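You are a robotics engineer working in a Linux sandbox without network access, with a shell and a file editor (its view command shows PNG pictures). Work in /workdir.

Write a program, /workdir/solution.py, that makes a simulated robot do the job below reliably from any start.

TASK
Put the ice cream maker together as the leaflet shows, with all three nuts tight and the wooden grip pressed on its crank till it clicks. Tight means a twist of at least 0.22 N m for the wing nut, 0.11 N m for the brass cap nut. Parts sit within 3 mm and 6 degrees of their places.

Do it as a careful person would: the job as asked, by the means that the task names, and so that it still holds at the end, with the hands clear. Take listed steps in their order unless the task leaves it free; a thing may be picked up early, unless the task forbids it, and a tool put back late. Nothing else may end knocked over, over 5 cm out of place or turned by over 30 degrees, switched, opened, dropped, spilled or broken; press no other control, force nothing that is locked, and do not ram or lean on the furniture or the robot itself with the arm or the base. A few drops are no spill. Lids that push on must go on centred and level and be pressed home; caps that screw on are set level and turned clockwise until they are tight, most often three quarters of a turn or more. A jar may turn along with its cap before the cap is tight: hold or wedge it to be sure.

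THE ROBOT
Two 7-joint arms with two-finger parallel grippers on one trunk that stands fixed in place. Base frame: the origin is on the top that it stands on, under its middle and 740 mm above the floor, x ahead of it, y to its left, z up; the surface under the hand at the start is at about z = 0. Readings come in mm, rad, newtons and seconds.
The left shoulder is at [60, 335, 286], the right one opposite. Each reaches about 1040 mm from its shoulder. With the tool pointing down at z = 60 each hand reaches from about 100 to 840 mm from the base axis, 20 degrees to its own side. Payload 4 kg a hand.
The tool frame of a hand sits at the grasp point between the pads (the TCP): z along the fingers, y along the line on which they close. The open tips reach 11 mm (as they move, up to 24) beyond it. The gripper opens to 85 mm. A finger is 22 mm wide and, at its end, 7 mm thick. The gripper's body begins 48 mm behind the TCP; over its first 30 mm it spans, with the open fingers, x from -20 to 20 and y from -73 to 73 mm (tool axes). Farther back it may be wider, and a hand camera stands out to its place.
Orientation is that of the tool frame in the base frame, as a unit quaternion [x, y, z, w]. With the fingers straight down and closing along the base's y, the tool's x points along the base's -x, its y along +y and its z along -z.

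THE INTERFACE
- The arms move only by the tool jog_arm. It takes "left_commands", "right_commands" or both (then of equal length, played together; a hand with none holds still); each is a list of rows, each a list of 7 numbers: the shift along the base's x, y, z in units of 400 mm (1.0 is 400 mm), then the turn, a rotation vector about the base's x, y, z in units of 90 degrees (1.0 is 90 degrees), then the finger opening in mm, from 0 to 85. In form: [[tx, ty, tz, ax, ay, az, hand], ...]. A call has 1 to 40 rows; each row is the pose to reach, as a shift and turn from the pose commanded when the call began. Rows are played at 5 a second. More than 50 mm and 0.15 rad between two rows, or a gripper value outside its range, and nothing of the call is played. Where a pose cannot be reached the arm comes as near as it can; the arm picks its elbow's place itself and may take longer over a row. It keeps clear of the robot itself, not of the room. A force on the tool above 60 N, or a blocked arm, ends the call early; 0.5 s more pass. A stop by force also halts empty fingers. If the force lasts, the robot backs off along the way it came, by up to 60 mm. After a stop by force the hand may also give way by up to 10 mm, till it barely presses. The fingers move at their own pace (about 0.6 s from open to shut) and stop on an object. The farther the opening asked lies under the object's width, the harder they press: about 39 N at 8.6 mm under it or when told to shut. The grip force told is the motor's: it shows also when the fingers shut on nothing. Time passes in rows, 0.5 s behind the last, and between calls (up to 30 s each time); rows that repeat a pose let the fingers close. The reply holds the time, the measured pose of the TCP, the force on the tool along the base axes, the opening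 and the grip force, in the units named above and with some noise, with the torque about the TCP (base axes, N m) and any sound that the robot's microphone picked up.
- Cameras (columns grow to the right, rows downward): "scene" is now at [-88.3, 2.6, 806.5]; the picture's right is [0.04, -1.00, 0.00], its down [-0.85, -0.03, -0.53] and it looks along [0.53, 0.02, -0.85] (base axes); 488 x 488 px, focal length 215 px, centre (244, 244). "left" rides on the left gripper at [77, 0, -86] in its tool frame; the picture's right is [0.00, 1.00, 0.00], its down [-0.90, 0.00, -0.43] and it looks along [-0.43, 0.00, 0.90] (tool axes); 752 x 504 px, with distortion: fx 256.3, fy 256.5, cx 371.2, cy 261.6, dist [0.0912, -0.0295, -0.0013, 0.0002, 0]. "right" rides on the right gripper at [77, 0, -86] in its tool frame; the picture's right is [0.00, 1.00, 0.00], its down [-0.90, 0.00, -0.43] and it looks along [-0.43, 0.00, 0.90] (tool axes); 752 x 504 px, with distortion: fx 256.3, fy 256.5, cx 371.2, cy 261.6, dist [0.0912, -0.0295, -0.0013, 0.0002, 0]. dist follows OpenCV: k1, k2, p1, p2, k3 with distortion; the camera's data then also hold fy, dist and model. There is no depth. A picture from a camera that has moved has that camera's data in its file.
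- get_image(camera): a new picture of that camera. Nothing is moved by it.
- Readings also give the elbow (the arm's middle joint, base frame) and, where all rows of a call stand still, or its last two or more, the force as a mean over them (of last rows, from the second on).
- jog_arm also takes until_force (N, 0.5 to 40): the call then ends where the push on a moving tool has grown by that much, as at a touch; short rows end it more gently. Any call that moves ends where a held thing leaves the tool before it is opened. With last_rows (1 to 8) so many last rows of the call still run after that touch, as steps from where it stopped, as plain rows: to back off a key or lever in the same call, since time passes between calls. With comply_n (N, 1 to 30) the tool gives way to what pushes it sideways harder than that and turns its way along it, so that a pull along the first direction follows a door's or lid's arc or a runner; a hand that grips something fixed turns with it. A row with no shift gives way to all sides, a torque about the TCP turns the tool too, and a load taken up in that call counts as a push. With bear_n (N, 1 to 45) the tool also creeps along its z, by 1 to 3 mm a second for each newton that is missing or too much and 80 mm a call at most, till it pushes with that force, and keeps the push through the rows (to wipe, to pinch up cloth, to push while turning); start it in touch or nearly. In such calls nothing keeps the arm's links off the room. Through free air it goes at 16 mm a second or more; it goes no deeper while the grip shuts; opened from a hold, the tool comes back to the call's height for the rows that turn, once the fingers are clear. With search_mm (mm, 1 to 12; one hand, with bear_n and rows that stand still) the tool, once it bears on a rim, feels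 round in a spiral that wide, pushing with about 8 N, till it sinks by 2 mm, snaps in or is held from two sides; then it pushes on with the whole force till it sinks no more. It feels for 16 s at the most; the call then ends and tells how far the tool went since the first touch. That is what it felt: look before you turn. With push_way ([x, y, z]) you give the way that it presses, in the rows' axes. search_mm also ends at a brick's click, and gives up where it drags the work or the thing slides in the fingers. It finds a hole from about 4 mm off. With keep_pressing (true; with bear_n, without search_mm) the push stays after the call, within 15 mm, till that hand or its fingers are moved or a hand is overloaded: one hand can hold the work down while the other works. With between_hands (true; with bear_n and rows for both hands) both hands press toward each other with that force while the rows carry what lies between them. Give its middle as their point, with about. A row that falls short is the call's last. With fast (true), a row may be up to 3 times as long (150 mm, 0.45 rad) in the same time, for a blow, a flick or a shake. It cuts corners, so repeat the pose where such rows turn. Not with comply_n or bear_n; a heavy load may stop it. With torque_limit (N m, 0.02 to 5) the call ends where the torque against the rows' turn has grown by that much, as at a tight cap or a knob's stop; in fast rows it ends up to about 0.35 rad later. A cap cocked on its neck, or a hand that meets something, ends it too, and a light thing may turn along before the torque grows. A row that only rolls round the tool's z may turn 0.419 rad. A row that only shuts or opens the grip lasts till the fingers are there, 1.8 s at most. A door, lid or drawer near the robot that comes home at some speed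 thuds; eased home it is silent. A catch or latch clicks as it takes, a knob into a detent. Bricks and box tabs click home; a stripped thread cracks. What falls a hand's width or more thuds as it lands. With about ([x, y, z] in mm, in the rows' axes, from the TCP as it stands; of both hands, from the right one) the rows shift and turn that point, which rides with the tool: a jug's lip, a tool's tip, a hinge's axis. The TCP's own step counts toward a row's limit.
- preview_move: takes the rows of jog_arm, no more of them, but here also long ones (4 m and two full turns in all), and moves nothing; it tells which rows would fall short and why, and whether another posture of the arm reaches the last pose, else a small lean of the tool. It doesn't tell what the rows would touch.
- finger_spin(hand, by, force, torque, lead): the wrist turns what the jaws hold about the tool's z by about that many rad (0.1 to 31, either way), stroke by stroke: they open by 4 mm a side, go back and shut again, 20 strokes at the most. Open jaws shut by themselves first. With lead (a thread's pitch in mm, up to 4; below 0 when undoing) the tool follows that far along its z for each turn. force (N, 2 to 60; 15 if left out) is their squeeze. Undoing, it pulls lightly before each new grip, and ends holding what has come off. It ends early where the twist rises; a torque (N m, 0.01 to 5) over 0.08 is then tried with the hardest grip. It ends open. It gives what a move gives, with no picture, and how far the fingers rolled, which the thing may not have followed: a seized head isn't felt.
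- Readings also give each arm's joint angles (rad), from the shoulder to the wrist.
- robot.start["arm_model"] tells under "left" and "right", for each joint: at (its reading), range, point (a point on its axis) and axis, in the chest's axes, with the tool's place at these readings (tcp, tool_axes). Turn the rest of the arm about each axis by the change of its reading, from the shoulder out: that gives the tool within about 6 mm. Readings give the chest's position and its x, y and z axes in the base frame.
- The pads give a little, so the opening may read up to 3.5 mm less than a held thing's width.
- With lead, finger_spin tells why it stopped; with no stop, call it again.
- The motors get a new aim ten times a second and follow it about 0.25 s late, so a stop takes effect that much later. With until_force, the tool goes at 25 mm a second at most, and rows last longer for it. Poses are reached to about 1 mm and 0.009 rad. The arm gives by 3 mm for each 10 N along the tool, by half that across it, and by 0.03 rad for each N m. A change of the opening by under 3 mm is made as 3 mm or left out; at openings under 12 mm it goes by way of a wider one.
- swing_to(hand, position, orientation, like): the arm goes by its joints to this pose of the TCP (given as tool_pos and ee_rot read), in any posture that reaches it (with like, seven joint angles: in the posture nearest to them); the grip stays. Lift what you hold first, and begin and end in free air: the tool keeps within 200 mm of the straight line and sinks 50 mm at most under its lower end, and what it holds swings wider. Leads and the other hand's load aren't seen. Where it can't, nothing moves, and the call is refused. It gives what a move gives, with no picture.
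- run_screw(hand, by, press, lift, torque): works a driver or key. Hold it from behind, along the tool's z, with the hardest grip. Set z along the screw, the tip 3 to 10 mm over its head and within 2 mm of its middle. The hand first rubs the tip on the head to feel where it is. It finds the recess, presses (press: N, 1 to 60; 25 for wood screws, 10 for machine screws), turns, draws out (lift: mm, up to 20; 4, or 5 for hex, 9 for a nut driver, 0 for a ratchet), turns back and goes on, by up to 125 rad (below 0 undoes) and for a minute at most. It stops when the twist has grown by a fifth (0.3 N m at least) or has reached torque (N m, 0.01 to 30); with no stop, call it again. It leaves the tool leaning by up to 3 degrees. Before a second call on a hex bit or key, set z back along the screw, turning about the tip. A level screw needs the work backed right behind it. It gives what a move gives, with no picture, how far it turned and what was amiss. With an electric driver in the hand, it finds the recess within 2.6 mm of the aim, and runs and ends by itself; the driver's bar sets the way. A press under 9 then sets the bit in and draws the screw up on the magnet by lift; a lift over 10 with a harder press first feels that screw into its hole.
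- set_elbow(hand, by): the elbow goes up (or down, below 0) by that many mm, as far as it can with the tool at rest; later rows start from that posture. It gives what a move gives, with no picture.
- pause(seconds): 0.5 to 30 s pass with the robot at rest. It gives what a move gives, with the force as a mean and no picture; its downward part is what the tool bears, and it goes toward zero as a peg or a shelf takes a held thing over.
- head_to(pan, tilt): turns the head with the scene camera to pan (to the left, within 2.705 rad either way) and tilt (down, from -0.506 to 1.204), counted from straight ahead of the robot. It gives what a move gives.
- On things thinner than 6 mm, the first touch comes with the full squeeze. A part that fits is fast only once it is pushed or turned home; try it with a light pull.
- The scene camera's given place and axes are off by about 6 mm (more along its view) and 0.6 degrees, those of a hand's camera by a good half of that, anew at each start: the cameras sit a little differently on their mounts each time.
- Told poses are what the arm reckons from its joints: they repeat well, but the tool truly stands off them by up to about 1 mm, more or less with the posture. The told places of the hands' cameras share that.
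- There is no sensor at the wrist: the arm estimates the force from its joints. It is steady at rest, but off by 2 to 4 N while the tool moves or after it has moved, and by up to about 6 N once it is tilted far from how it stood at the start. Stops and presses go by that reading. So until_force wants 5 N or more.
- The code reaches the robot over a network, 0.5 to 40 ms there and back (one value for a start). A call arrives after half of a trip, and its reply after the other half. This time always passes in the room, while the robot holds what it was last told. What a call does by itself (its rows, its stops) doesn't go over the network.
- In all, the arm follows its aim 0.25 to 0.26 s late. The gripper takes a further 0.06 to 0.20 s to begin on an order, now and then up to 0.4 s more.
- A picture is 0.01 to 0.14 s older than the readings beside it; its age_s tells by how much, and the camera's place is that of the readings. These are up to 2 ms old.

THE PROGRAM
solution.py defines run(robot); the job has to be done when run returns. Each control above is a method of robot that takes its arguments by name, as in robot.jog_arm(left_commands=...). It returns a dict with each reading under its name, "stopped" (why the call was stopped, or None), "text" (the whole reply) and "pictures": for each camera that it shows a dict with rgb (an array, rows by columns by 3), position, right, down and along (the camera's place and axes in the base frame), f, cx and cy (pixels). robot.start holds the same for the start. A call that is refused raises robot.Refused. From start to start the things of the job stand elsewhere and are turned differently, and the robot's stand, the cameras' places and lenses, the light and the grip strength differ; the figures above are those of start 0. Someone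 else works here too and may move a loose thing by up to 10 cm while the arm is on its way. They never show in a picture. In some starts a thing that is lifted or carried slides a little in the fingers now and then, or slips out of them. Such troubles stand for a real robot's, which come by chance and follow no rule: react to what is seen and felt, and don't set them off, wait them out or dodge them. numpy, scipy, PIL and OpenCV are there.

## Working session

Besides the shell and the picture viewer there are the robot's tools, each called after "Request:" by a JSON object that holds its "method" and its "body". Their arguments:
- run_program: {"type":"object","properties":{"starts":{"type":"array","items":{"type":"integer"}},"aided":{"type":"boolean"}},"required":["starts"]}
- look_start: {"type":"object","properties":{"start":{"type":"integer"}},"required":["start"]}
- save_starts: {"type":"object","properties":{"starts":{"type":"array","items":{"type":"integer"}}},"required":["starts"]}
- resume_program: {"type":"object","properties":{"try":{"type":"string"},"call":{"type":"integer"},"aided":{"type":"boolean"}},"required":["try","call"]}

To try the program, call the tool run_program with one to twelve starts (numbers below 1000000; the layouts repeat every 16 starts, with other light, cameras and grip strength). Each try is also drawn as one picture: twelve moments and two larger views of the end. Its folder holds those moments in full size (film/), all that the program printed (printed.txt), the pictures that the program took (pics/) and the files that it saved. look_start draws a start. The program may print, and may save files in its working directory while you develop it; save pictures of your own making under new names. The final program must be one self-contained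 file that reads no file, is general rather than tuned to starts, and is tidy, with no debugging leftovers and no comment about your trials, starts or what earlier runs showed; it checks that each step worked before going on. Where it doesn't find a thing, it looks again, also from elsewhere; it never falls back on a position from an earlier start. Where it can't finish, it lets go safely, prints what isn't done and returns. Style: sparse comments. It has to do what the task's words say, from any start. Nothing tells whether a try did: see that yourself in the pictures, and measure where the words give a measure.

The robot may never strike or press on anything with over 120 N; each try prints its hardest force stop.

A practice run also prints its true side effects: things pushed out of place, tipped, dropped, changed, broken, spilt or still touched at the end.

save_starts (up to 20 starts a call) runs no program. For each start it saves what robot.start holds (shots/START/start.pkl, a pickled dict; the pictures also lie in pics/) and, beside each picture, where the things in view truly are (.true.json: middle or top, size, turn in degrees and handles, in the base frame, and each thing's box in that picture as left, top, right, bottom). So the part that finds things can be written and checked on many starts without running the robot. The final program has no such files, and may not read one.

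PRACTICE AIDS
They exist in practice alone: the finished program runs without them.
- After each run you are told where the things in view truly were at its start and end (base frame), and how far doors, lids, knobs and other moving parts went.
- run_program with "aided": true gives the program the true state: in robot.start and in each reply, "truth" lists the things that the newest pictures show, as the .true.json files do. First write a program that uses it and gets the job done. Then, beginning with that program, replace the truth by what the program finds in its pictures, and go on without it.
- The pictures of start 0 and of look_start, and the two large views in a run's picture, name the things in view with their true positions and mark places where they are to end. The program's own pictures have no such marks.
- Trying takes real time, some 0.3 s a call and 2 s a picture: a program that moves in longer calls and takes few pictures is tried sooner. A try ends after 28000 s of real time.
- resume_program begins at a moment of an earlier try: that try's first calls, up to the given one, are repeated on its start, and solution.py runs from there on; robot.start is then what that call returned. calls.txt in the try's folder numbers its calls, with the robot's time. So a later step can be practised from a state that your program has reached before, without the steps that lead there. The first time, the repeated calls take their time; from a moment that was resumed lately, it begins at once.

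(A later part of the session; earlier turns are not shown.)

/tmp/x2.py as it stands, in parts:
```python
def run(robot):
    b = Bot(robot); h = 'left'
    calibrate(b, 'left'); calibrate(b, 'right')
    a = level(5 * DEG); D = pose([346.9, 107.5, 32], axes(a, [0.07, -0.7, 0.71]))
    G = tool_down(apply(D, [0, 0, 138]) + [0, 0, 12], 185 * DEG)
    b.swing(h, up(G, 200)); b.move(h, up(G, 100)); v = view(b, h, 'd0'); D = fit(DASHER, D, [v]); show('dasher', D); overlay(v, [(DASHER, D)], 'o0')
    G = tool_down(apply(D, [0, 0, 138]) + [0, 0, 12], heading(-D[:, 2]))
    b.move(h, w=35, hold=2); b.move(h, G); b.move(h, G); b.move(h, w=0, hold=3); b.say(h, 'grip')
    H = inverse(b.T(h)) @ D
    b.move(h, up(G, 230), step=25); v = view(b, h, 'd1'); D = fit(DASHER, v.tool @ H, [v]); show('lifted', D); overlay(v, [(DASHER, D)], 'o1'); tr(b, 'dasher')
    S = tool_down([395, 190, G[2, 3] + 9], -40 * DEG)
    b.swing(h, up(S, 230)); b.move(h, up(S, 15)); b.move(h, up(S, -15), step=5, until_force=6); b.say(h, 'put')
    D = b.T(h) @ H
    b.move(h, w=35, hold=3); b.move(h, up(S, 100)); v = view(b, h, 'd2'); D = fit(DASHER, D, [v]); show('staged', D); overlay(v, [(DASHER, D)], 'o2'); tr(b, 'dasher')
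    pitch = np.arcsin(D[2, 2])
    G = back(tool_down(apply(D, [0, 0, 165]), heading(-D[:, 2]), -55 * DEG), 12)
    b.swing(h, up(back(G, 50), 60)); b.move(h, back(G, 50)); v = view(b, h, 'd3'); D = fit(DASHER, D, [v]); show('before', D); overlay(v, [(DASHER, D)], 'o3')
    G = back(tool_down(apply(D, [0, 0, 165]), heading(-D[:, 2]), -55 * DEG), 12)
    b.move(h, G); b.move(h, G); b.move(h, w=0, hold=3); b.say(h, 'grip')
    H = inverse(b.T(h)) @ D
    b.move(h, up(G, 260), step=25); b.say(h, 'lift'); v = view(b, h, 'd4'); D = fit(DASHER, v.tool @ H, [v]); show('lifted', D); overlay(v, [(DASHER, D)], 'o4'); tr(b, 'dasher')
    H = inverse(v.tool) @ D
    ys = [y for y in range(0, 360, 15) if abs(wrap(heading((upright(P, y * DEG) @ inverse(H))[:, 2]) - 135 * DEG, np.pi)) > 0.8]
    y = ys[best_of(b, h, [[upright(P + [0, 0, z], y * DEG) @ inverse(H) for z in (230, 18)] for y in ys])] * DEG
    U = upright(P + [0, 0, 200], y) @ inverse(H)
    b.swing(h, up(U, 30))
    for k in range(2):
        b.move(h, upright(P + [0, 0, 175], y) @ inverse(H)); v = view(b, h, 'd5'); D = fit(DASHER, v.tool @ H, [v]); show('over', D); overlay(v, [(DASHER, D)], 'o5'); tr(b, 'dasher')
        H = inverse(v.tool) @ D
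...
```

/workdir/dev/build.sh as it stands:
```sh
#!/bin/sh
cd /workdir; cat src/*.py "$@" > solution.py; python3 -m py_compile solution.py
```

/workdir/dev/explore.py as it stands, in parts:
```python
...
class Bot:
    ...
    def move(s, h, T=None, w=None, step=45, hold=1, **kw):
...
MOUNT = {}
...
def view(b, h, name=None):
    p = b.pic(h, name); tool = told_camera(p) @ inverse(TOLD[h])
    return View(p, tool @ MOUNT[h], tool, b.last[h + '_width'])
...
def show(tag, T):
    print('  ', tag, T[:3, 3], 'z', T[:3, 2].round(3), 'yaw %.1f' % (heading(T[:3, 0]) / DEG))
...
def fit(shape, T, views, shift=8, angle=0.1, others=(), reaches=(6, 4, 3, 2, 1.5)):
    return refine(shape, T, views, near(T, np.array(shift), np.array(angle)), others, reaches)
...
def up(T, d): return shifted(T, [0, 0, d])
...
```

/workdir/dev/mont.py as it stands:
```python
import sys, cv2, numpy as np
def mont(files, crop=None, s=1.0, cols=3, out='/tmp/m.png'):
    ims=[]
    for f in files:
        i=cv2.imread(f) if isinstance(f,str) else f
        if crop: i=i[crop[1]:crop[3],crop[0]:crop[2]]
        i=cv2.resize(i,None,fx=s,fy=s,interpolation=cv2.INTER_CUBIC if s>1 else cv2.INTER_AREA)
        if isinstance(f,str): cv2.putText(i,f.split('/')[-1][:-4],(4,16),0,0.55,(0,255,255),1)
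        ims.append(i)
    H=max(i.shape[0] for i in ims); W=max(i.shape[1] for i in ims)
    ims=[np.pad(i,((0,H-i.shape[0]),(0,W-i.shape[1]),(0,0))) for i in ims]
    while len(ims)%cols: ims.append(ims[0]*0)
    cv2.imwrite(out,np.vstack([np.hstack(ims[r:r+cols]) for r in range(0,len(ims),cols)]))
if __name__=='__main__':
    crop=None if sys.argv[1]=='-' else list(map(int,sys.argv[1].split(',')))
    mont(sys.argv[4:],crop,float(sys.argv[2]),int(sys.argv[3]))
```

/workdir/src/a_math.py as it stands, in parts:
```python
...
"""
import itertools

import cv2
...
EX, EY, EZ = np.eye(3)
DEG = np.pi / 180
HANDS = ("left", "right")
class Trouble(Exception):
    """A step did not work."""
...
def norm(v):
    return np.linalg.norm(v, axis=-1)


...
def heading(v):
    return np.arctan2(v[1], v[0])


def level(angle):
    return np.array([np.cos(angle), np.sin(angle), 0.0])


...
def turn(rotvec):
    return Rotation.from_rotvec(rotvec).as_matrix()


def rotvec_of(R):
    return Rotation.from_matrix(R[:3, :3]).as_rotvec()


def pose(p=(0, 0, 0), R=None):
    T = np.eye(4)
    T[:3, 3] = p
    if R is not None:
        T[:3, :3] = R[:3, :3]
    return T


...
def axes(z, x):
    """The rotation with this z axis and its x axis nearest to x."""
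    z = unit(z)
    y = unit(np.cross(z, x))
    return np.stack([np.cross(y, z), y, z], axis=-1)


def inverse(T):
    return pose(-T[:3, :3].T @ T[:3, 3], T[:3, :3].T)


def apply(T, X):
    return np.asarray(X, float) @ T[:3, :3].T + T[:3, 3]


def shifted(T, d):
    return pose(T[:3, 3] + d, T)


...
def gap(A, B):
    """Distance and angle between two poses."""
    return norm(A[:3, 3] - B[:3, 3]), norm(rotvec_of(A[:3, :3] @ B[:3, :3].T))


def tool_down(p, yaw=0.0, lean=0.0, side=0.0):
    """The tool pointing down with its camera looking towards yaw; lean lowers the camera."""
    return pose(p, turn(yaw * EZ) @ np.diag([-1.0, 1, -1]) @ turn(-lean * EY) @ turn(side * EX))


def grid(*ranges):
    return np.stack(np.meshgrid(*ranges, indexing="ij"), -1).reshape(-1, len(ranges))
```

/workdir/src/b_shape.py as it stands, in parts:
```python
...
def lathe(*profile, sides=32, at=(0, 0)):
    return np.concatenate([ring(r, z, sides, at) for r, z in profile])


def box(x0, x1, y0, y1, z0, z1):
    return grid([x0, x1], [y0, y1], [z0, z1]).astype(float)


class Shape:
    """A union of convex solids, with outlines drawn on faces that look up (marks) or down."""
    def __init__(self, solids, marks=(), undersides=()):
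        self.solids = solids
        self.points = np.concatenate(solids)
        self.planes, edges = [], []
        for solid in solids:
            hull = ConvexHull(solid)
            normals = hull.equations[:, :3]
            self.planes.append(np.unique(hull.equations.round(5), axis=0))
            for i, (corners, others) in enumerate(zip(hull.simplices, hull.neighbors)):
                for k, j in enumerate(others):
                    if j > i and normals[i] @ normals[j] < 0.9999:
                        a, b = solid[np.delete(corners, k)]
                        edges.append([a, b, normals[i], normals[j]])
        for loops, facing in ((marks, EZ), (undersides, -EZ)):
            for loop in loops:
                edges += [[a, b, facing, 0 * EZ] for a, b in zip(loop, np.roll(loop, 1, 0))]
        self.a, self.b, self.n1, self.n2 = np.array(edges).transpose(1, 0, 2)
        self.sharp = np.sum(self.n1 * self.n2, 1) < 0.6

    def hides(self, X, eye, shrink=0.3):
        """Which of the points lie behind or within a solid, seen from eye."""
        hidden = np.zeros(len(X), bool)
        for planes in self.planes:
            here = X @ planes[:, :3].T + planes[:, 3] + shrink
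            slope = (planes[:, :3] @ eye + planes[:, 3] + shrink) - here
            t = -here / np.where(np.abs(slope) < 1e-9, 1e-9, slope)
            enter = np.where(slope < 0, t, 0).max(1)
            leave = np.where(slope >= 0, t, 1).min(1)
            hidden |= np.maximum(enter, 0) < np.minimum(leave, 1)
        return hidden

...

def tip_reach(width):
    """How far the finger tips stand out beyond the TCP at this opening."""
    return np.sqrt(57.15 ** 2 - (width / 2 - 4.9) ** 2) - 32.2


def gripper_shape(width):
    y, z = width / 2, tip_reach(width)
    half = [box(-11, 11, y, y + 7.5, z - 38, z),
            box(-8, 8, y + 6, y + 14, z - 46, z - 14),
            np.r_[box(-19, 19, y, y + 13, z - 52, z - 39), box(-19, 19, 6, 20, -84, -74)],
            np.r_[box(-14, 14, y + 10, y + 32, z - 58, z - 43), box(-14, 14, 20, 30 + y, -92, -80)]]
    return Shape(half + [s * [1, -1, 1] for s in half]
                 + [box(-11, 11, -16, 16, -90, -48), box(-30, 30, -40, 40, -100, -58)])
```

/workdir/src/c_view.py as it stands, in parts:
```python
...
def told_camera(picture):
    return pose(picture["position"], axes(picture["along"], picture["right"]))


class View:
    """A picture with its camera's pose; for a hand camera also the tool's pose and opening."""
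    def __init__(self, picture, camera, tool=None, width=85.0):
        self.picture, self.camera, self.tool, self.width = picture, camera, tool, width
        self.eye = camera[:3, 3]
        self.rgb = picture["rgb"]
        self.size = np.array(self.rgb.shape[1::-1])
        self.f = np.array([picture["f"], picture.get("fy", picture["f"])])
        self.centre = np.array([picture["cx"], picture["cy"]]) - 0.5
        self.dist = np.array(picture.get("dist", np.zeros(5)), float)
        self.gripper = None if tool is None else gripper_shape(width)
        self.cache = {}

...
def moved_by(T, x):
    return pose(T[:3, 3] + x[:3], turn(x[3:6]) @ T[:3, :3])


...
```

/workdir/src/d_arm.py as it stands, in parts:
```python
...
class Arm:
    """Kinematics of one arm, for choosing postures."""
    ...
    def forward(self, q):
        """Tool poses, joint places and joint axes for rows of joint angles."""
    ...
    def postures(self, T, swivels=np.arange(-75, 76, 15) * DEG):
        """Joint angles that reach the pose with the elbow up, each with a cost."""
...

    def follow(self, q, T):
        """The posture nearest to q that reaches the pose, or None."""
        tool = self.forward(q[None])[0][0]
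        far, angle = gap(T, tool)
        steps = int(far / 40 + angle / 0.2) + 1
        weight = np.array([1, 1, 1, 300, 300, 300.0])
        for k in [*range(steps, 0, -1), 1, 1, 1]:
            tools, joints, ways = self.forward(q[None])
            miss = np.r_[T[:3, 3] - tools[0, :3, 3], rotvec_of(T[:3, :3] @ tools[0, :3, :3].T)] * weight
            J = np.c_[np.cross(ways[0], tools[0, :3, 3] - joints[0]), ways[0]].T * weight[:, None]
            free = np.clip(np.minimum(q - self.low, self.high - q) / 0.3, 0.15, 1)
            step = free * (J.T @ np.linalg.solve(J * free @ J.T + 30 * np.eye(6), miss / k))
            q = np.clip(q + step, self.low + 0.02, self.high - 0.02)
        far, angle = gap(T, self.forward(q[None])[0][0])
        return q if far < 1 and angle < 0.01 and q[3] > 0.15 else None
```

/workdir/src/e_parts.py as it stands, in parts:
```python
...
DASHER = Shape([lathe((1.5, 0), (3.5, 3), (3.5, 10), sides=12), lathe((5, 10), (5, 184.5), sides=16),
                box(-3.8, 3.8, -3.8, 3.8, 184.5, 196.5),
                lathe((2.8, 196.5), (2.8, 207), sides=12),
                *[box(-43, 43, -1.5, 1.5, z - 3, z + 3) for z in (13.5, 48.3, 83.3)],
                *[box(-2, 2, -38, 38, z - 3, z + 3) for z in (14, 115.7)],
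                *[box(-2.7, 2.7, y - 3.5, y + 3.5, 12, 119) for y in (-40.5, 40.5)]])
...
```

Request:
{"method": "resume_program", "body": {"try": "007_start0", "call": 22, "aided": true}}

```text
start 0: the program crashed; ended at 69 s after 31 calls; force stops 2, the hardest at 68 N; side effects: none; picture: runs/008_start0/film.png
truly, at the start (base frame, mm): ice cream pail middle [346.0, -64.0, 104.0], turned 135.0 degrees; cream can middle [153.0, 159.0, 81.0], turned 58.0 degrees; dasher middle [450.0, 117.0, 32.0], turned 95.0 degrees; can lid middle [511.0, -214.0, 21.0], turned 135.0 degrees; cross frame middle [664.0, -254.0, 29.0], turned -135.0 degrees; crank arm middle [582.0, -155.0, 26.0], turned 135.0 degrees; wing nut middle [779.0, -137.0, 9.0], turned -24.0 degrees; wing nut middle [764.0, -258.0, 8.0], turned 5.0 degrees; brass cap nut middle [533.0, 106.0, 10.0], turned -73.0 degrees; crank grip middle [621.0, 25.0, 12.0], turned 113.0 degrees; ice cream maker leaflet middle [384.0, -449.0, 133.0], turned 122.0 degrees; ice cream parts board middle [603.0, -193.0, 9.0], turned 135.0 degrees; ice cream parts board middle [241.0, 205.0, 9.0], turned 134.0 degrees
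truly, at the end (base frame, mm): ice cream pail middle [346.0, -64.0, 104.0], turned 135.0 degrees; cream can middle [347.0, -65.0, 89.0], turned 54.0 degrees; dasher middle [429.0, 182.0, 32.0], turned -133.0 degrees; can lid middle [511.0, -214.0, 21.0], turned 135.0 degrees; cross frame middle [664.0, -254.0, 29.0], turned -135.0 degrees; crank arm middle [582.0, -155.0, 26.0], turned 135.0 degrees; wing nut middle [779.0, -137.0, 9.0], turned -24.0 degrees; wing nut middle [764.0, -258.0, 8.0], turned 5.0 degrees; brass cap nut middle [533.0, 106.0, 10.0], turned -73.0 degrees; crank grip middle [621.0, 25.0, 12.0], turned 113.0 degrees; ice cream parts board middle [240.0, 206.0, 9.0], turned 134.0 degrees; ice cream maker leaflet middle [384.0, -449.0, 133.0], turned 122.0 degrees; ice cream parts board middle [603.0, -193.0, 9.0], turned 135.0 degrees
MOUNT left [78.31, 1.642, -86.34] [-0.3489, -0.35028, 1.54113]
MOUNT right [74.537, -2.783, -82.598] [-0.35068, -0.35025, 1.54613]
   dasher [346.3  107.36  30.99] z [ 1.    0.09 -0.  ] yaw -84.5
grip t 41.1 [483.7, 119.7, 42.6] F [-0.3, 2.8, 0.2] M [-0.34, -0.1, 0.1] w 9.6 38.1  {'left_mean force': [-0.24, 2.76, 0.3], 'right_mean force': [-1.86, 1.15, 0.29]}
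   lifted [345.57 107.56 263.6 ] z [ 0.99  0.09 -0.04] yaw -82.7
   TRUTH dasher [([450.0, 117.0, 261.0], 93.0, 88, [197.0, 325.0])]
put t 54.2 [395.8, 190.2, 43.2] F [0.3, 1.5, -1.2] M [-0.12, 0.07, 0.07] w 9.6 39.0 stopped in row 7 (left hand): the force on the tool changed by as much as was asked; the commanded pose now lies on the row's line, as far along as the tool got 
   staged [501.45 102.2   30.05] z [-0.77  0.64 -0.  ] yaw 50.7
   TRUTH dasher [([421.0, 168.0, 32.0], -130.0, 90, [-29.0, 94.0])]
   before [501.42 101.73  23.9 ] z [-0.77  0.64  0.  ] yaw 50.3
grip t 66.1 [390.6, 195.6, 57.2] F [1.5, 0.6, 4.2] M [-0.24, -0.09, 0.27] w 0.0 31.2  {'left_mean force': [1.87, 0.89, 4.41], 'right_mean force': [-1.29, 1.83, 0.19], 'stops so far': '2, the hardest at 68 N'}
lift t 68.4 [382.7, 199.7, 258.9] F [4.7, 0.0, 1.1] M [0.04, 0.47, 0.41] w 0.0 31.2  {'left hand out of reach, approached as far as the arm can': 'row 9 (row 9: joint 6 at its end (1 is at the shoulder); short by 9.0 mm and 0.0 rad)', 'stops so far': '2, the hardest at 68 N'}
   lifted [488.67 107.37 225.22] z [-0.77  0.64  0.01] yaw 49.6
   TRUTH dasher [([429.0, 182.0, 32.0], -133.0, 90, [-29.0, 94.0])]
Traceback (most recent call last):
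  File "solution.py", line 659, in run
    b.swing(h, up(U, 30))
    ~~~~~~~^^^^^^^^^^^^^^
  File "solution.py", line 570, in swing
    s.last = s.r.swing_to(hand=h, position=list(map(float, T[:3,3])), orientation=list(Rotation.from_matrix(T[:3,:3]).as_quat()), like=list(q[0]))
             ~~~~~~~~~~~~^^^^^^^^^^^^^^^^^^^^^^^^^^^^^^^^^^^^^^^^^^^^^^^^^^^^^^^^^^^^^^^^^^^^^^^^^^^^^^^^^^^^^^^^^^^^^^^^^^^^^^^^^^^^^^^^^^^^^^^^^
Refused: it found no way there; nothing moved
```

```bash
cd /workdir && python3 dev/mont.py - 0.5 2 runs/008_start0/o[0-3].png; grep -n -i "stopp" runs/008_start0/calls.txt; sed -n 35,60p runs/008_start0/calls.txt
```

```text
35 43.8 s get_image
36 44.0 s get_image
37 50.6 s swing_to
38 52.3 s jog_arm
39 54.2 s jog_arm
40 56.0 s jog_arm
41 57.2 s jog_arm
42 57.2 s get_image
43 57.4 s get_image
44 61.3 s swing_to
45 62.4 s jog_arm
46 62.4 s get_image
47 63.5 s jog_arm
48 64.4 s jog_arm
49 66.1 s jog_arm
50 68.4 s jog_arm
51 68.4 s get_image
52 68.6 s get_image
```

View /tmp/m.png

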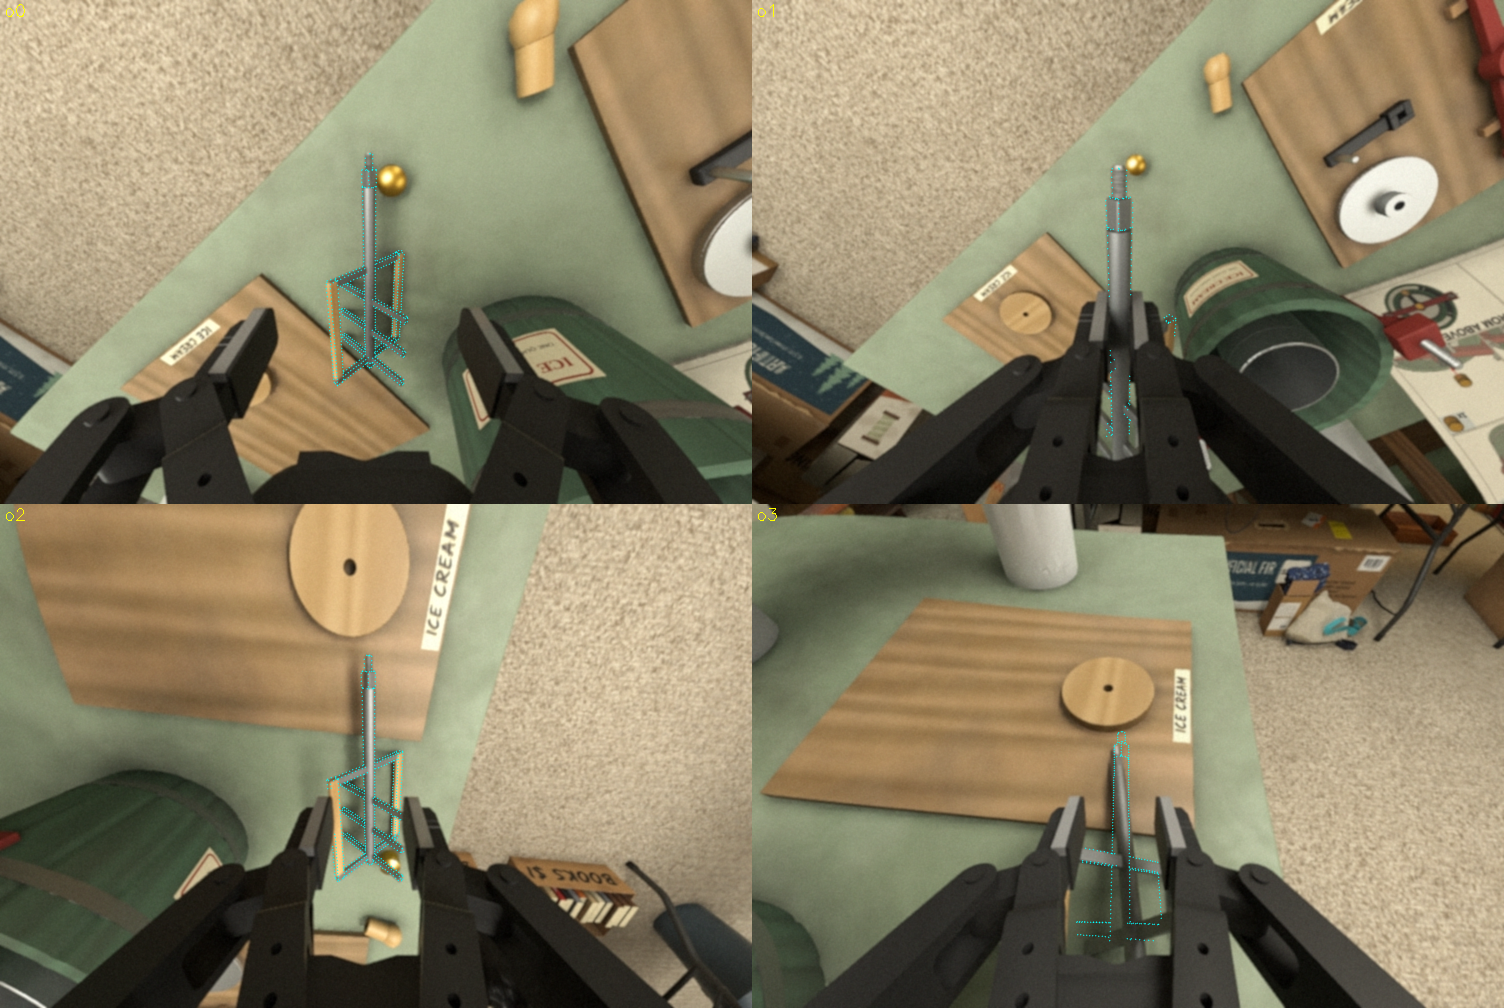

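View /workdir/runs/008_start0/film.png

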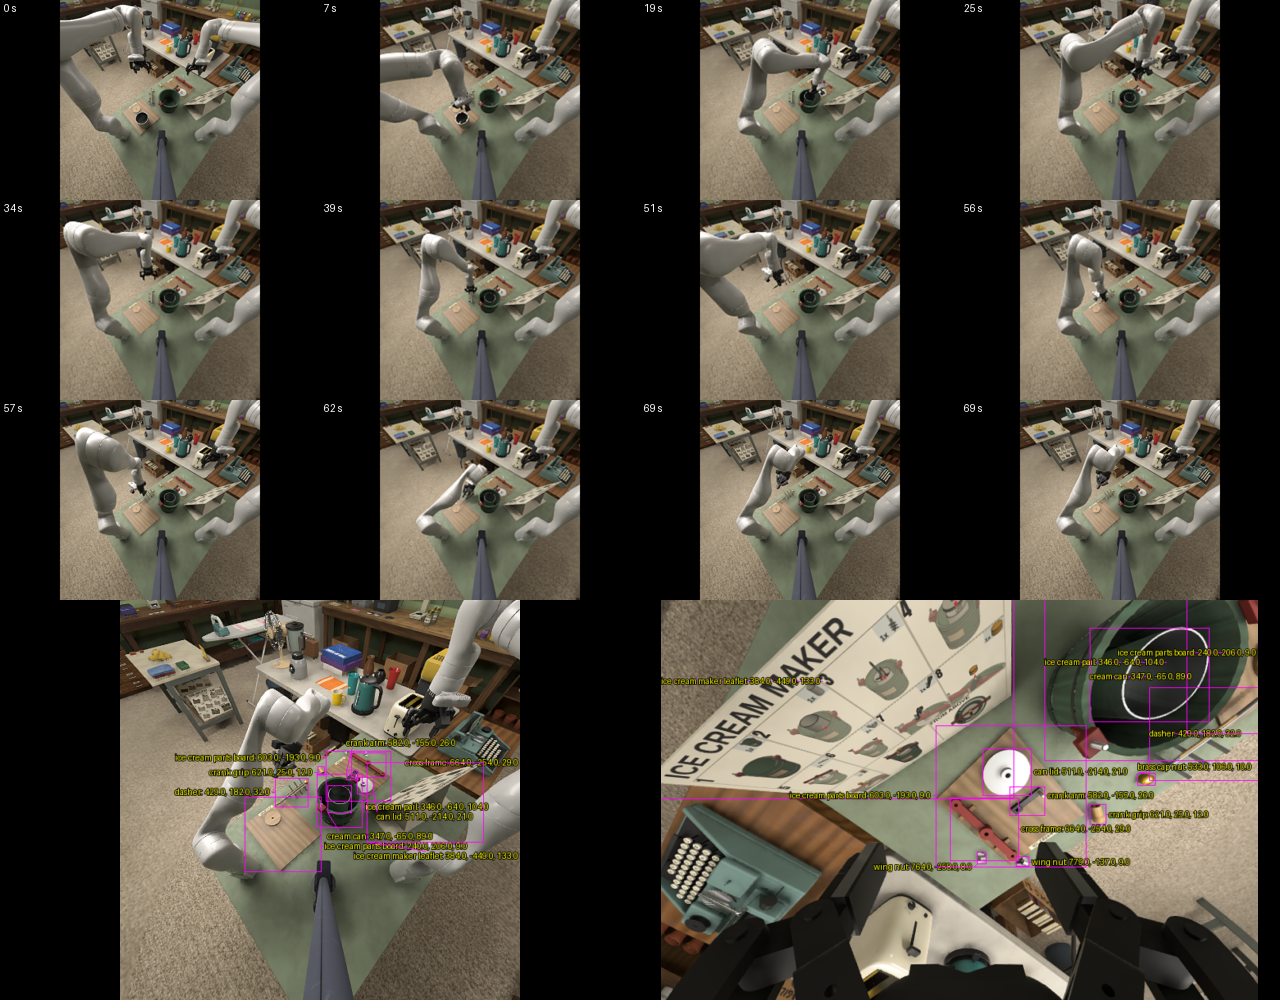

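```bash
cd /workdir && cat >> dev/explore.py <<'EOF'
MOUNT.update(left=pose([78.31, 1.642, -86.34], turn([-0.3489, -0.35028, 1.54113])), right=pose([74.537, -2.783, -82.598], turn([-0.35068, -0.35025, 1.54613])))
EOF
python3 - <<'EOF'
s=open('/tmp/x2.py').read().split('\n')
i=[k for k,l in enumerate(s) if 'pitch =' in l][0]
body='\n'.join(s[i+1:]).replace('heading(-D[:, 2]), -55','heading(D[:, 2]), -55')
open('/tmp/x3.py','w').write('''def run(robot):
    b = Bot(robot); h = 'left'; b.move(h, w=85, hold=3)
    a = level(140 * DEG); D = pose([501.45, 102.2, 31], axes(a, turn(135 * DEG * EZ) @ [0.07, -0.7, 0.71]))
    v = view(b, h); D = fit(DASHER, D, [v]); show('staged', D); b.w[h] = 35
'''+body.replace("D = fit(DASHER, D, [v]); show('before'","D = fit(DASHER, D, [v], [3,3,0.5]); show('before'").replace("up(G, 260)","up(G, 200)"))
EOF
dev/build.sh dev/explore.py /tmp/x3.py
```

```text
(no output)
```

Request:
{"method": "resume_program", "body": {"try": "008_start0", "call": 41, "aided": true}}

```text
start 0: the program ran to its end; ended at 88 s after 29 calls; force stops 0; side effects: none; picture: runs/009_start0/film.png
truly, at the start (base frame, mm): ice cream pail middle [346.0, -64.0, 104.0], turned 135.0 degrees; cream can middle [153.0, 159.0, 81.0], turned 58.0 degrees; dasher middle [450.0, 117.0, 32.0], turned 95.0 degrees; can lid middle [511.0, -214.0, 21.0], turned 135.0 degrees; cross frame middle [664.0, -254.0, 29.0], turned -135.0 degrees; crank arm middle [582.0, -155.0, 26.0], turned 135.0 degrees; wing nut middle [779.0, -137.0, 9.0], turned -24.0 degrees; wing nut middle [764.0, -258.0, 8.0], turned 5.0 degrees; brass cap nut middle [533.0, 106.0, 10.0], turned -73.0 degrees; crank grip middle [621.0, 25.0, 12.0], turned 113.0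 degrees; ice cream maker leaflet middle [384.0, -449.0, 133.0], turned 122.0 degrees; ice cream parts board middle [603.0, -193.0, 9.0], turned 135.0 degrees; ice cream parts board middle [241.0, 205.0, 9.0], turned 134.0 degrees
truly, at the end (base frame, mm): ice cream pail middle [346.0, -64.0, 104.0], turned 135.0 degrees; cream can middle [347.0, -65.0, 89.0], turned 54.0 degrees; dasher middle [422.0, 168.0, 32.0], turned -130.0 degrees; can lid middle [511.0, -214.0, 21.0], turned 135.0 degrees; cross frame middle [664.0, -254.0, 29.0], turned -135.0 degrees; crank arm middle [582.0, -155.0, 26.0], turned 135.0 degrees; wing nut middle [779.0, -137.0, 9.0], turned -24.0 degrees; wing nut middle [764.0, -258.0, 8.0], turned 5.0 degrees; brass cap nut middle [533.0, 106.0, 10.0], turned -73.0 degrees; crank grip middle [621.0, 25.0, 12.0], turned 113.0 degrees; ice cream maker leaflet middle [384.0, -449.0, 133.0], turned 122.0 degrees; ice cream parts board middle [241.0, 205.0, 9.0], turned 134.0 degrees; ice cream parts board middle [603.0, -193.0, 9.0], turned 135.0 degrees
   staged [501.82 101.78  29.68] z [-0.77  0.64 -0.01] yaw 50.6
no ik [335.79 239.61 124.49]
   before [502.51 101.17  29.76] z [-0.77  0.64 -0.01] yaw 50.9
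grip t 65.4 [372.3, 208.5, 116.2] F [-2.4, 1.0, -1.5] M [-0.14, -0.33, -0.13] w 0.0 28.2  {'left_mean force': [-2.41, 0.97, -1.45], 'right_mean force': [-1.54, 0.94, 0.11]}
lift t 66.3 [372.4, 208.4, 117.3] F [-0.4, 1.6, 2.9] M [-0.24, 0.15, -0.06] w 0.0 27.6  {'left hand out of reach, approached as far as the arm can': 'row 1 (row 1: joint 4 at its end (1 is at the shoulder); short by 8.0 mm and 0.122 rad)'}
   lifted [502.56 101.67  30.32] z [-0.77  0.64 -0.01] yaw 50.9
   TRUTH dasher [([422.0, 168.0, 32.0], -130.0, 90, [-29.0, 94.0])]
   over [346.52 -63.78 173.52] z [0.03 0.02 1.  ] yaw -106.2
   TRUTH dasher [([422.0, 168.0, 32.0], -130.0, 90, [-29.0, 94.0])]
   over [347.18 -64.45 174.85] z [0.01 0.01 1.  ] yaw -105.8
   TRUTH dasher [([422.0, 168.0, 32.0], -130.0, 90, [-29.0, 94.0])]
down t 81.3 [265.7, -118.3, 198.9] F [-2.1, 1.2, 3.4] M [-0.25, 0.4, 0.09] w 0.0 28.4  
   TRUTH dasher [([422.0, 168.0, 32.0], -130.0, 90, [-29.0, 94.0])]
down t 83.6 [265.6, -118.0, 176.7] F [-4.6, -0.4, 2.0] M [0.01, 0.04, 0.25] w 0.0 28.1 stopped in row 9 (left hand): the force on the tool changed by as much as was asked; the commanded pose now lies on the row's line, as far along as the tool got 
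   rest [347.44 -63.95  13.27] z [-0.01 -0.    1.  ] yaw -104.9
   TRUTH dasher [([422.0, 168.0, 32.0], -130.0, 90, [-29.0, 94.0])]
   TRUTH dasher [([422.0, 168.0, 32.0], -130.0, 90, [-29.0, 94.0])]
   TRUTH dasher [([422.0, 168.0, 32.0], -130.0, 90, [-29.0, 94.0])]
```

```bash
cd /workdir
python3 -c "
import pickle,numpy as np,glob
R=[pickle.load(open(f'shots/{i}/start.pkl','rb')) for i in range(33)]
for k in ('left_tool_pos','right_tool_pos','left_ee_rot','right_ee_rot','head pan, tilt','chest position','left_joint angles','right_joint angles'):
    a=np.array([r[k] for r in R]); print(k,a.min(0),a.max(0))
print({k:(v if k!='rgb' else 0) for k,v in R[1]['pictures']['left'].items()})
"; python3 dev/mont.py - 0.7 3 runs/006_start2/hand[0-2].png runs/006_start2/pail[0-2].png; cat > /tmp/t.py <<'EOF'
exec(open('/workdir/dev/lib.py').read())
s=pickle.load(open('/workdir/shots/0/start.pkl','rb'))
a=Arm(s['arm_model']['left'], s['chest position'])
T=tool_down([450,100,100],0.3,0.3)
t=time.time()
for i in range(50): q,c=a.postures(T)
print((time.time()-t)/50); t=time.time()
for i in range(50): q2=a.follow(q[0],shifted(T,[0,0,150]))
print((time.time()-t)/50,q[0],q2, a.forward(q[:1])[1])
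EOF
python3 /tmp/t.py
```

```text
left_tool_pos [315.4  -6.8 296.7] [543.5 254.  404.5]
right_tool_pos [ 313.8 -664.4  297.2] [483.1 -69.6 405.2]
left_ee_rot [-0.001  1.    -0.002 -0.001] [0.002 1.    0.001 0.001]
right_ee_rot [-0.002  1.    -0.001 -0.001] [0.001 1.    0.002 0.003]
head pan, tilt [-0.311  0.901] [0.405 1.161]
chest position [-2.000e-01 -2.000e-01  2.856e+02] [2.00e-01 1.00e-01 2.86e+02]
left_joint angles [-0.799 -0.576 -1.655  0.756 -0.012  1.312  2.213] [2.231 0.721 1.272 1.717 0.565 1.785 2.875]
right_joint angles [-1.038 -0.538 -1.696  1.26  -0.476  1.302 -2.555] [2.222 0.677 1.443 1.721 0.67  1.707 2.663]
{'position': array([382.3,  23.7, 486.3]), 'right': array([ 7.e-04,  1.e+00, -6.e-04]), 'down': array([ 9.026e-01, -4.000e-04,  4.304e-01]), 'along': array([ 4.304e-01, -9.000e-04, -9.026e-01]), 'f': 256.3, 'cx': 371.2, 'cy': 261.6, 'fy': 256.5, 'dist': array([ 0.0912, -0.0295, -0.0013,  0.0002,  0.    ]), 'model': 'radial', 'age_s': 0.03, 'rgb': 0}
0.0010066890716552734
0.0015442276000976563 [0.7  0.53 0.   1.98 0.52 0.53 1.7 ] [ 0.61  0.29 -0.12  1.76  0.35  0.96  1.94] [[[ 60.   330.1  157.5 ]
  [ 63.5  334.25 285.8 ]
  [148.44 270.8  467.62]
  [225.16 197.65 649.48]
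  [315.15 113.47 481.23]
  [362.73  73.03 395.71]
  [409.9   87.58 235.76]]]
```

View /tmp/m.png

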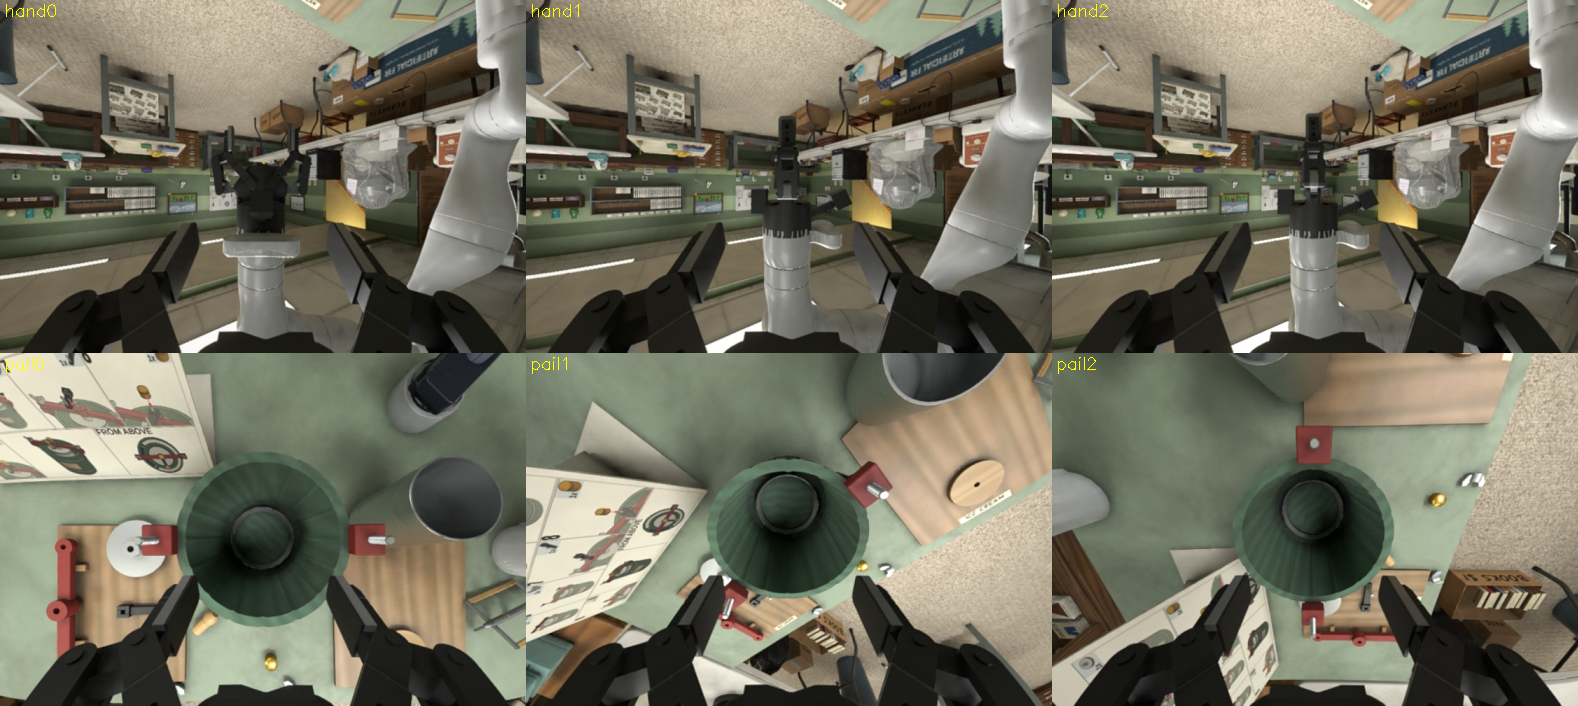

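```bash
cd /workdir && python3 - <<'EOF'
import re
p='src/a_math.py'; s=open(p).read()
s=s.replace("import itertools\n","import functools\nimport itertools\n")
open(p,'w').write(s)

p='src/b_shape.py'; s=open(p).read()
s=s.replace('''        self.points = np.concatenate(solids)
''','''        self.points = np.concatenate(solids)
        self.bounds = [(s.min(0), s.max(0)) for s in (self.points, *solids)]
        self.middle = sum(self.bounds[0]) / 2
''')
s=s.replace('''    def hides(self''','''    def meets(self, X, radius):
        """Whether any of the balls about these points touches the shape."""
        def within(low, high):
            k = np.all((X + radius[:, None] > low) & (X - radius[:, None] < high), 1)
            return X[k], radius[k]

        X, radius = within(*self.bounds[0])
        for planes, bounds in zip(self.planes, self.bounds[1:]) if len(X) else ():
            Y, r = within(*bounds)
            if np.any((Y @ planes[:, :3].T + planes[:, 3]).max(1) < r):
                return True
        return False

    def hides(self''')
s=s.replace('''def tip_reach''','''def surface(solids, spacing):
    """Points about spacing apart all over the solids' faces."""
    found = list(solids)
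    for solid in solids:
        for corners in solid[ConvexHull(solid).simplices]:
            n = int(norm(corners - np.roll(corners, 1, 0)).max() / spacing * 1.5) + 1
            share = grid(*[np.linspace(0, 1, n + 1)] * 2)
            found.append(corners[0] + share[share.sum(1) < 1.001] @ (corners[1:] - corners[0]))
    found = np.concatenate(found)
    return found[np.unique(np.round(found / spacing), axis=0, return_index=True)[1]]


def rod(a, b, radius):
    along = pose(a, axes(b - a, [0.3, 0.5, 0.8]))
    return apply(along, lathe((radius, -radius), (radius, norm(b - a) + radius), sides=8))


def tip_reach''')
s=s.replace("def gripper_shape(width):","@functools.cache\ndef gripper_shape(width):")
s=s.rstrip('\n')+'''


WRIST = [box(60, 100, -15, 15, -124, -81), box(30, 70, -10, 10, -125, -100), box(-57, -30, -17, 17, -128, -90),
         box(0, 85, -45, 45, -170, -140), lathe((38, -75), (45, -170), sides=12)]


@functools.cache
def hand_balls(width):
    """Balls (x, y, z, radius) that cover the hand at this opening, with a margin."""
    solids = gripper_shape(width).solids
    groups = ((solids[0:8:4], 5, 0.8), (solids[1:8:4], 7, 2.5), (solids[2:4] + solids[6:] + WRIST, 16, 7))
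    balls = []
    for group, spacing, radius in groups:
        X = np.concatenate([surface(group, spacing), *group])
        balls.append(np.c_[X, np.full(len(X), radius)])
    return np.concatenate(balls)
'''
open(p,'w').write(s)

p='src/c_view.py'; s=open(p).read()
s=s.replace("gripper_shape(width)","gripper_shape(round(width))")
open(p,'w').write(s)

p='src/d_arm.py'; s=open(p).read()
i=s.index('    def follow(')
s=s[:i]+'''    def towards(self, q, T, stiff=300.0):
        """Moves the joints from q as near to the pose as they get; stiff weighs the angles."""
        far, angle = gap(T, self.forward(q[None])[0][0])
        weight = np.repeat([1, stiff], 3)
        for k in [*range(int(far / 30 + angle / 0.2) + 1, 0, -1), 1, 1, 1]:
            tools, joints, ways = self.forward(q[None])
            miss = np.r_[T[:3, 3] - tools[0, :3, 3], rotvec_of(T @ inverse(tools[0]))] * weight
            J = np.c_[np.cross(ways[0], tools[0, :3, 3] - joints[0]), ways[0]].T * weight[:, None]
            free = np.clip(np.minimum(q - self.low, self.high - q) / 0.3, 0.15, 1)
            step = free * (J.T @ np.linalg.solve(J * free @ J.T + 100 * np.eye(6), miss / k))
            q = np.clip(q + step / max(1, np.abs(step).max() / 0.3), self.low + 0.05, self.high - 0.05)
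            q[3] = max(q[3], 0.25)
        return q

    def follow(self, q, T):
        """The posture that a straight move from q to the pose ends in, or None."""
        q = self.towards(q, T)
        far, angle = gap(T, self.forward(q[None])[0][0])
        return q if far < 1 and angle < 0.01 else None

    def raised(self, q, height):
        tool = self.forward(q[None])[0][0]
        return self.towards(q, shifted(tool, height * EZ), 60.0) if height else q

    def links(self, q):
        """The middle of the upper arm, the elbow, the wrist and the flange, for rows of angles."""
        tools, joints, _ = self.forward(q)
        return np.concatenate([joints[:, [2, 3, 5]], (tools[:, :3, 3] - 190 * tools[:, :3, 2])[:, None]], 1)
'''
open(p,'w').write(s)
EOF
cat > src/g_hand.py <<'EOF'


# ---------------------------------------------------------------- moving a hand

def back(T, distance):
    return shifted(T, -distance * T[:3, 2])


def up(T, height):
    return shifted(T, height * EZ)


def along_line(A, B, step, turn_step=0.14):
    """Poses from just after A up to B."""
    shift, rotvec = B[:3, 3] - A[:3, 3], rotvec_of(B @ inverse(A))
    n = int(max(norm(shift) / step, norm(rotvec) / turn_step)) + 1
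    return [moved_by(A, np.r_[shift, rotvec] * k / n) for k in range(1, n + 1)]


def carried(balls, tools):
    """The balls at each of these poses, as places and radii."""
    tools = np.reshape(tools, (-1, 4, 4))
    X = balls[:, :3] @ tools[:, :3, :3].transpose(0, 2, 1) + tools[:, None, :3, 3]
    return X, np.tile(balls[:, 3], (len(tools), 1))


class Hand:
    """One arm with its gripper and camera."""

    def __init__(self, cell, side):
        self.cell, self.side = cell, side
        start = cell.reply
        self.arm = Arm(start["arm_model"][side], start["chest position"])
        self.told_mount = inverse(self.tool) @ told_camera(start["pictures"][side])
        self.mount = self.told_mount
        self.opening = 85.0
        self.held, self.hold = None, None
        self.outward = 1 if side == "left" else -1
        self.home = self.arm.postures(tool_down([300, 470 * self.outward, 420], 0.5 * self.outward))[0][0]

    def reading(self, name):
        return np.array(self.cell.reply[f"{self.side}_{name}"], float)

    @property
    def tool(self):
        return pose(self.reading("tool_pos"), Rotation.from_quat(self.reading("ee_rot")).as_matrix())

    @property
    def q(self):
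        return self.reading("joint angles")

    @property
    def width(self):
        return float(self.reading("width"))

    @property
    def other(self):
        return self.cell.hands[self.side == "left"]

    def view_of(self, picture):
        tool = told_camera(picture) @ inverse(self.told_mount)
        return View(picture, tool @ self.mount, tool, self.width)

    def look(self):
        return self.view_of(self.cell.robot.get_image(camera=self.side)["pictures"][self.side])

    # what is in the way

    def as_obstacle(self):
        tool, points = self.tool, self.arm.links(self.q[None])[0]
        rods = [rod(a, b, 47) for a, b in zip(np.r_[[self.arm.shoulder], points[1:3]], points[1:])]
        hand = [apply(tool, s) for s in gripper_shape(round(self.width)).solids + WRIST]
        return Shape(rods + hand), np.eye(4)

    def links_clear(self, q, obstacles):
        points = self.arm.links(np.reshape(q, (-1, 7)))
        X = points[:, :-1] + np.linspace(0, 1, 7)[:, None, None, None] * np.diff(points, axis=1)
        return is_clear(X, np.full(X.shape[:-1], 60.0), obstacles)

    def own_balls(self):
        balls = hand_balls(2 * round(min(self.width, 84) / 2))
        return balls if self.held is None else np.r_[balls, self.held.kind.balls_at(self.hold)]

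    def path_clear(self, path, obstacles, margin):
        """Checks a path through joint space; the margin shrinks towards its ends."""
        levers = np.array([700, 700, 500, 500, 300, 300, 150])
        q = np.concatenate([np.linspace(a, b, int(norm((b - a) * levers) / 25) + 2)
                            for a, b in zip(path, path[1:])])
        if not self.links_clear(q, obstacles):
            return False
        tools = self.arm.forward(q)[0]
        X, radius = carried(self.own_balls(), tools)
        from_end = np.minimum(*(norm(X - X[k]).max(1) for k in (0, -1)))
        moving = from_end > 8
        return is_clear(X[moving], (radius + np.minimum(0.2 * from_end, margin)[:, None])[moving], obstacles)

    def route(self, start, goal, obstacles):
        for margin in (30, 12):
            for first, last in sorted(itertools.product((0, 70, 150, 260), repeat=2), key=sum):
                path = [start, self.arm.raised(start, first), self.arm.raised(goal, last), goal]
                if self.path_clear(path, obstacles, margin):
                    return path
        return None

    def posture_for(self, T, obstacles, onward=()):
        """A posture at the pose from which each run of poses in onward can be followed.

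        Gives the postures at the pose and at the ends of the runs, or None.
        """
        options, cost = self.arm.postures(T)
        cost = cost + 0.1 * norm((options - self.q)[:, :6])
        for q in options[np.argsort(cost)[:5]]:
            found = [q]
            for run in onward:
                found.append(q)
                for U in run:
                    found[-1] = None if found[-1] is None else self.arm.follow(found[-1], U)
                if found[-1] is None:
                    break
            else:
                if self.links_clear(found, obstacles):
                    return found
        return None

    # calls to the robot

    def note(self, reply):
        self.cell.reply = reply
        return reply["stopped"]

    def rows(self, steps, **options):
        """Plays steps of (shift, rotation vector, opening), counted from where the tool is."""
        rows = [[*map(float, np.r_[shift / 400, rotvec / (np.pi / 2), opening])] for shift, rotvec, opening in steps]
        self.opening = rows[-1][6]
        return self.note(self.cell.robot.jog_arm(**{f"{self.side}_commands": rows}, **options))

    def line(self, T, step=40.0, rest=1, **options):
        """Goes straight to the pose; gives the reason if the robot stopped early."""
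        A = self.tool
        step = max(step, gap(A, T)[0] / 36)
        steps = [(U[:3, 3] - A[:3, 3], rotvec_of(U @ inverse(A)), self.opening) for U in along_line(A, T, step)]
        return self.rows(steps + steps[-1:] * rest, **options)

    def move(self, T, step=40.0, within=3.0):
        """Goes straight to the pose and makes sure that it got there."""
        for _ in range(3):
            stopped = self.line(T, step)
            far, angle = gap(self.tool, T)
            if stopped or far + 100 * angle < within:
                break
        if stopped or far > 3 + within or angle > 0.04:
            raise Trouble(f"the {self.side} hand did not get there ({stopped or 'out of reach'})")

    def jaws(self, opening):
        self.rows([(0 * EZ, 0 * EZ, np.clip(opening, 0, 85))] * 3)

    def swing(self, q):
        """Goes by the joints, in legs short enough to keep close to a straight line."""
        tools = self.arm.forward(np.linspace(self.q, q, 9))[0]
        places = tools[:, :3, 3]
        if (norm(places - np.linspace(places[0], places[-1], 9)).max() > 130
                or places[:, 2].min() < places[[0, -1], 2].min() - 25):
            self.swing((self.q + q) / 2)
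            return self.swing(q)
        try:
            stopped = self.note(self.cell.robot.swing_to(
                hand=self.side, position=places[-1].tolist(), like=q.tolist(),
                orientation=Rotation.from_matrix(tools[-1, :3, :3]).as_quat().tolist()))
        except self.cell.robot.Refused as refusal:
            stopped = str(refusal)
        if stopped:
            raise Trouble(f"the {self.side} arm did not get there ({stopped})")

    def travel(self, q):
        """Goes through free air to the posture."""
        obstacles = self.cell.obstacles(self)
        path = self.route(self.q, q, obstacles)
        if path is None:
            halves = [self.route(self.q, self.home, obstacles), self.route(self.home, q, obstacles)]
            if None in halves:
                raise Trouble(f"no free way for the {self.side} arm")
            path = halves[0] + halves[1]
        for before, posture in zip(path, path[1:]):
            if np.abs(posture - before).max() > 0.01:
                self.swing(posture)

    def reach(self, T):
        """Travels to the pose if a posture reaches it."""
        obstacles = self.cell.obstacles(self)
        found = self.posture_for(T, obstacles)
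        if found is None or not is_clear(*carried(self.own_balls(), T), obstacles):
            return False
        self.travel(found[0])
        return True

    def park(self):
        if np.abs(self.q - self.home).max() > 0.2:
            self.travel(self.home)


def is_clear(X, radius, obstacles):
    """Whether the balls keep off the table and off the obstacles, each a shape with its pose."""
    X, radius = X.reshape(-1, 3), radius.ravel()
    return (np.all(X[:, 2] > radius)
            and not any(shape.meets(apply(inverse(T), X), radius) for shape, T in obstacles))
EOF
cat > /tmp/x4.py <<'EOF'
import pickle
class Cell:
    def __init__(s, robot):
        s.robot, s.reply = robot, robot.start
        s.hands = [Hand(s, h) for h in HANDS]
    def obstacles(s, hand):
        return [(Shape([box(-200, 1000, -900, 900, 0, 270), lathe((70, 0), (70, 900), at=(-20, 0))]), np.eye(4)), hand.other.as_obstacle()]
def run(robot):
    c = Cell(robot); L, R = c.hands; pics = []
    for h in (R, L):
        h.line(up(h.tool, max(0, 360 - h.tool[2, 3])))
    for h, spots in ((R, [(400, -230, 0), (620, -250, 0)]), (L, [(520, 130, 0), (230, 230, 0)])):
        h.other.park()
        for x, y, yaw in spots:
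            if not h.reach(tool_down([x, y, 340], yaw, 10 * DEG)): print('no', x, y); continue
            h.line(h.tool); pics.append((h.side, h.look().picture, c.reply))
    L.park()
    c.reply = robot.head_to(pan=0, tilt=1.05)
    pickle.dump({'start': robot.start, 'pics': pics, 'scene': robot.get_image(camera='scene')}, open('survey.pkl', 'wb'))
EOF
dev/build.sh /tmp/x4.py; python3 -c "
exec(open('/workdir/dev/lib.py').read()); t=time.time(); print(hand_balls(30).shape, time.time()-t)"
```

```text
(809, 4) 0.016804933547973633
```

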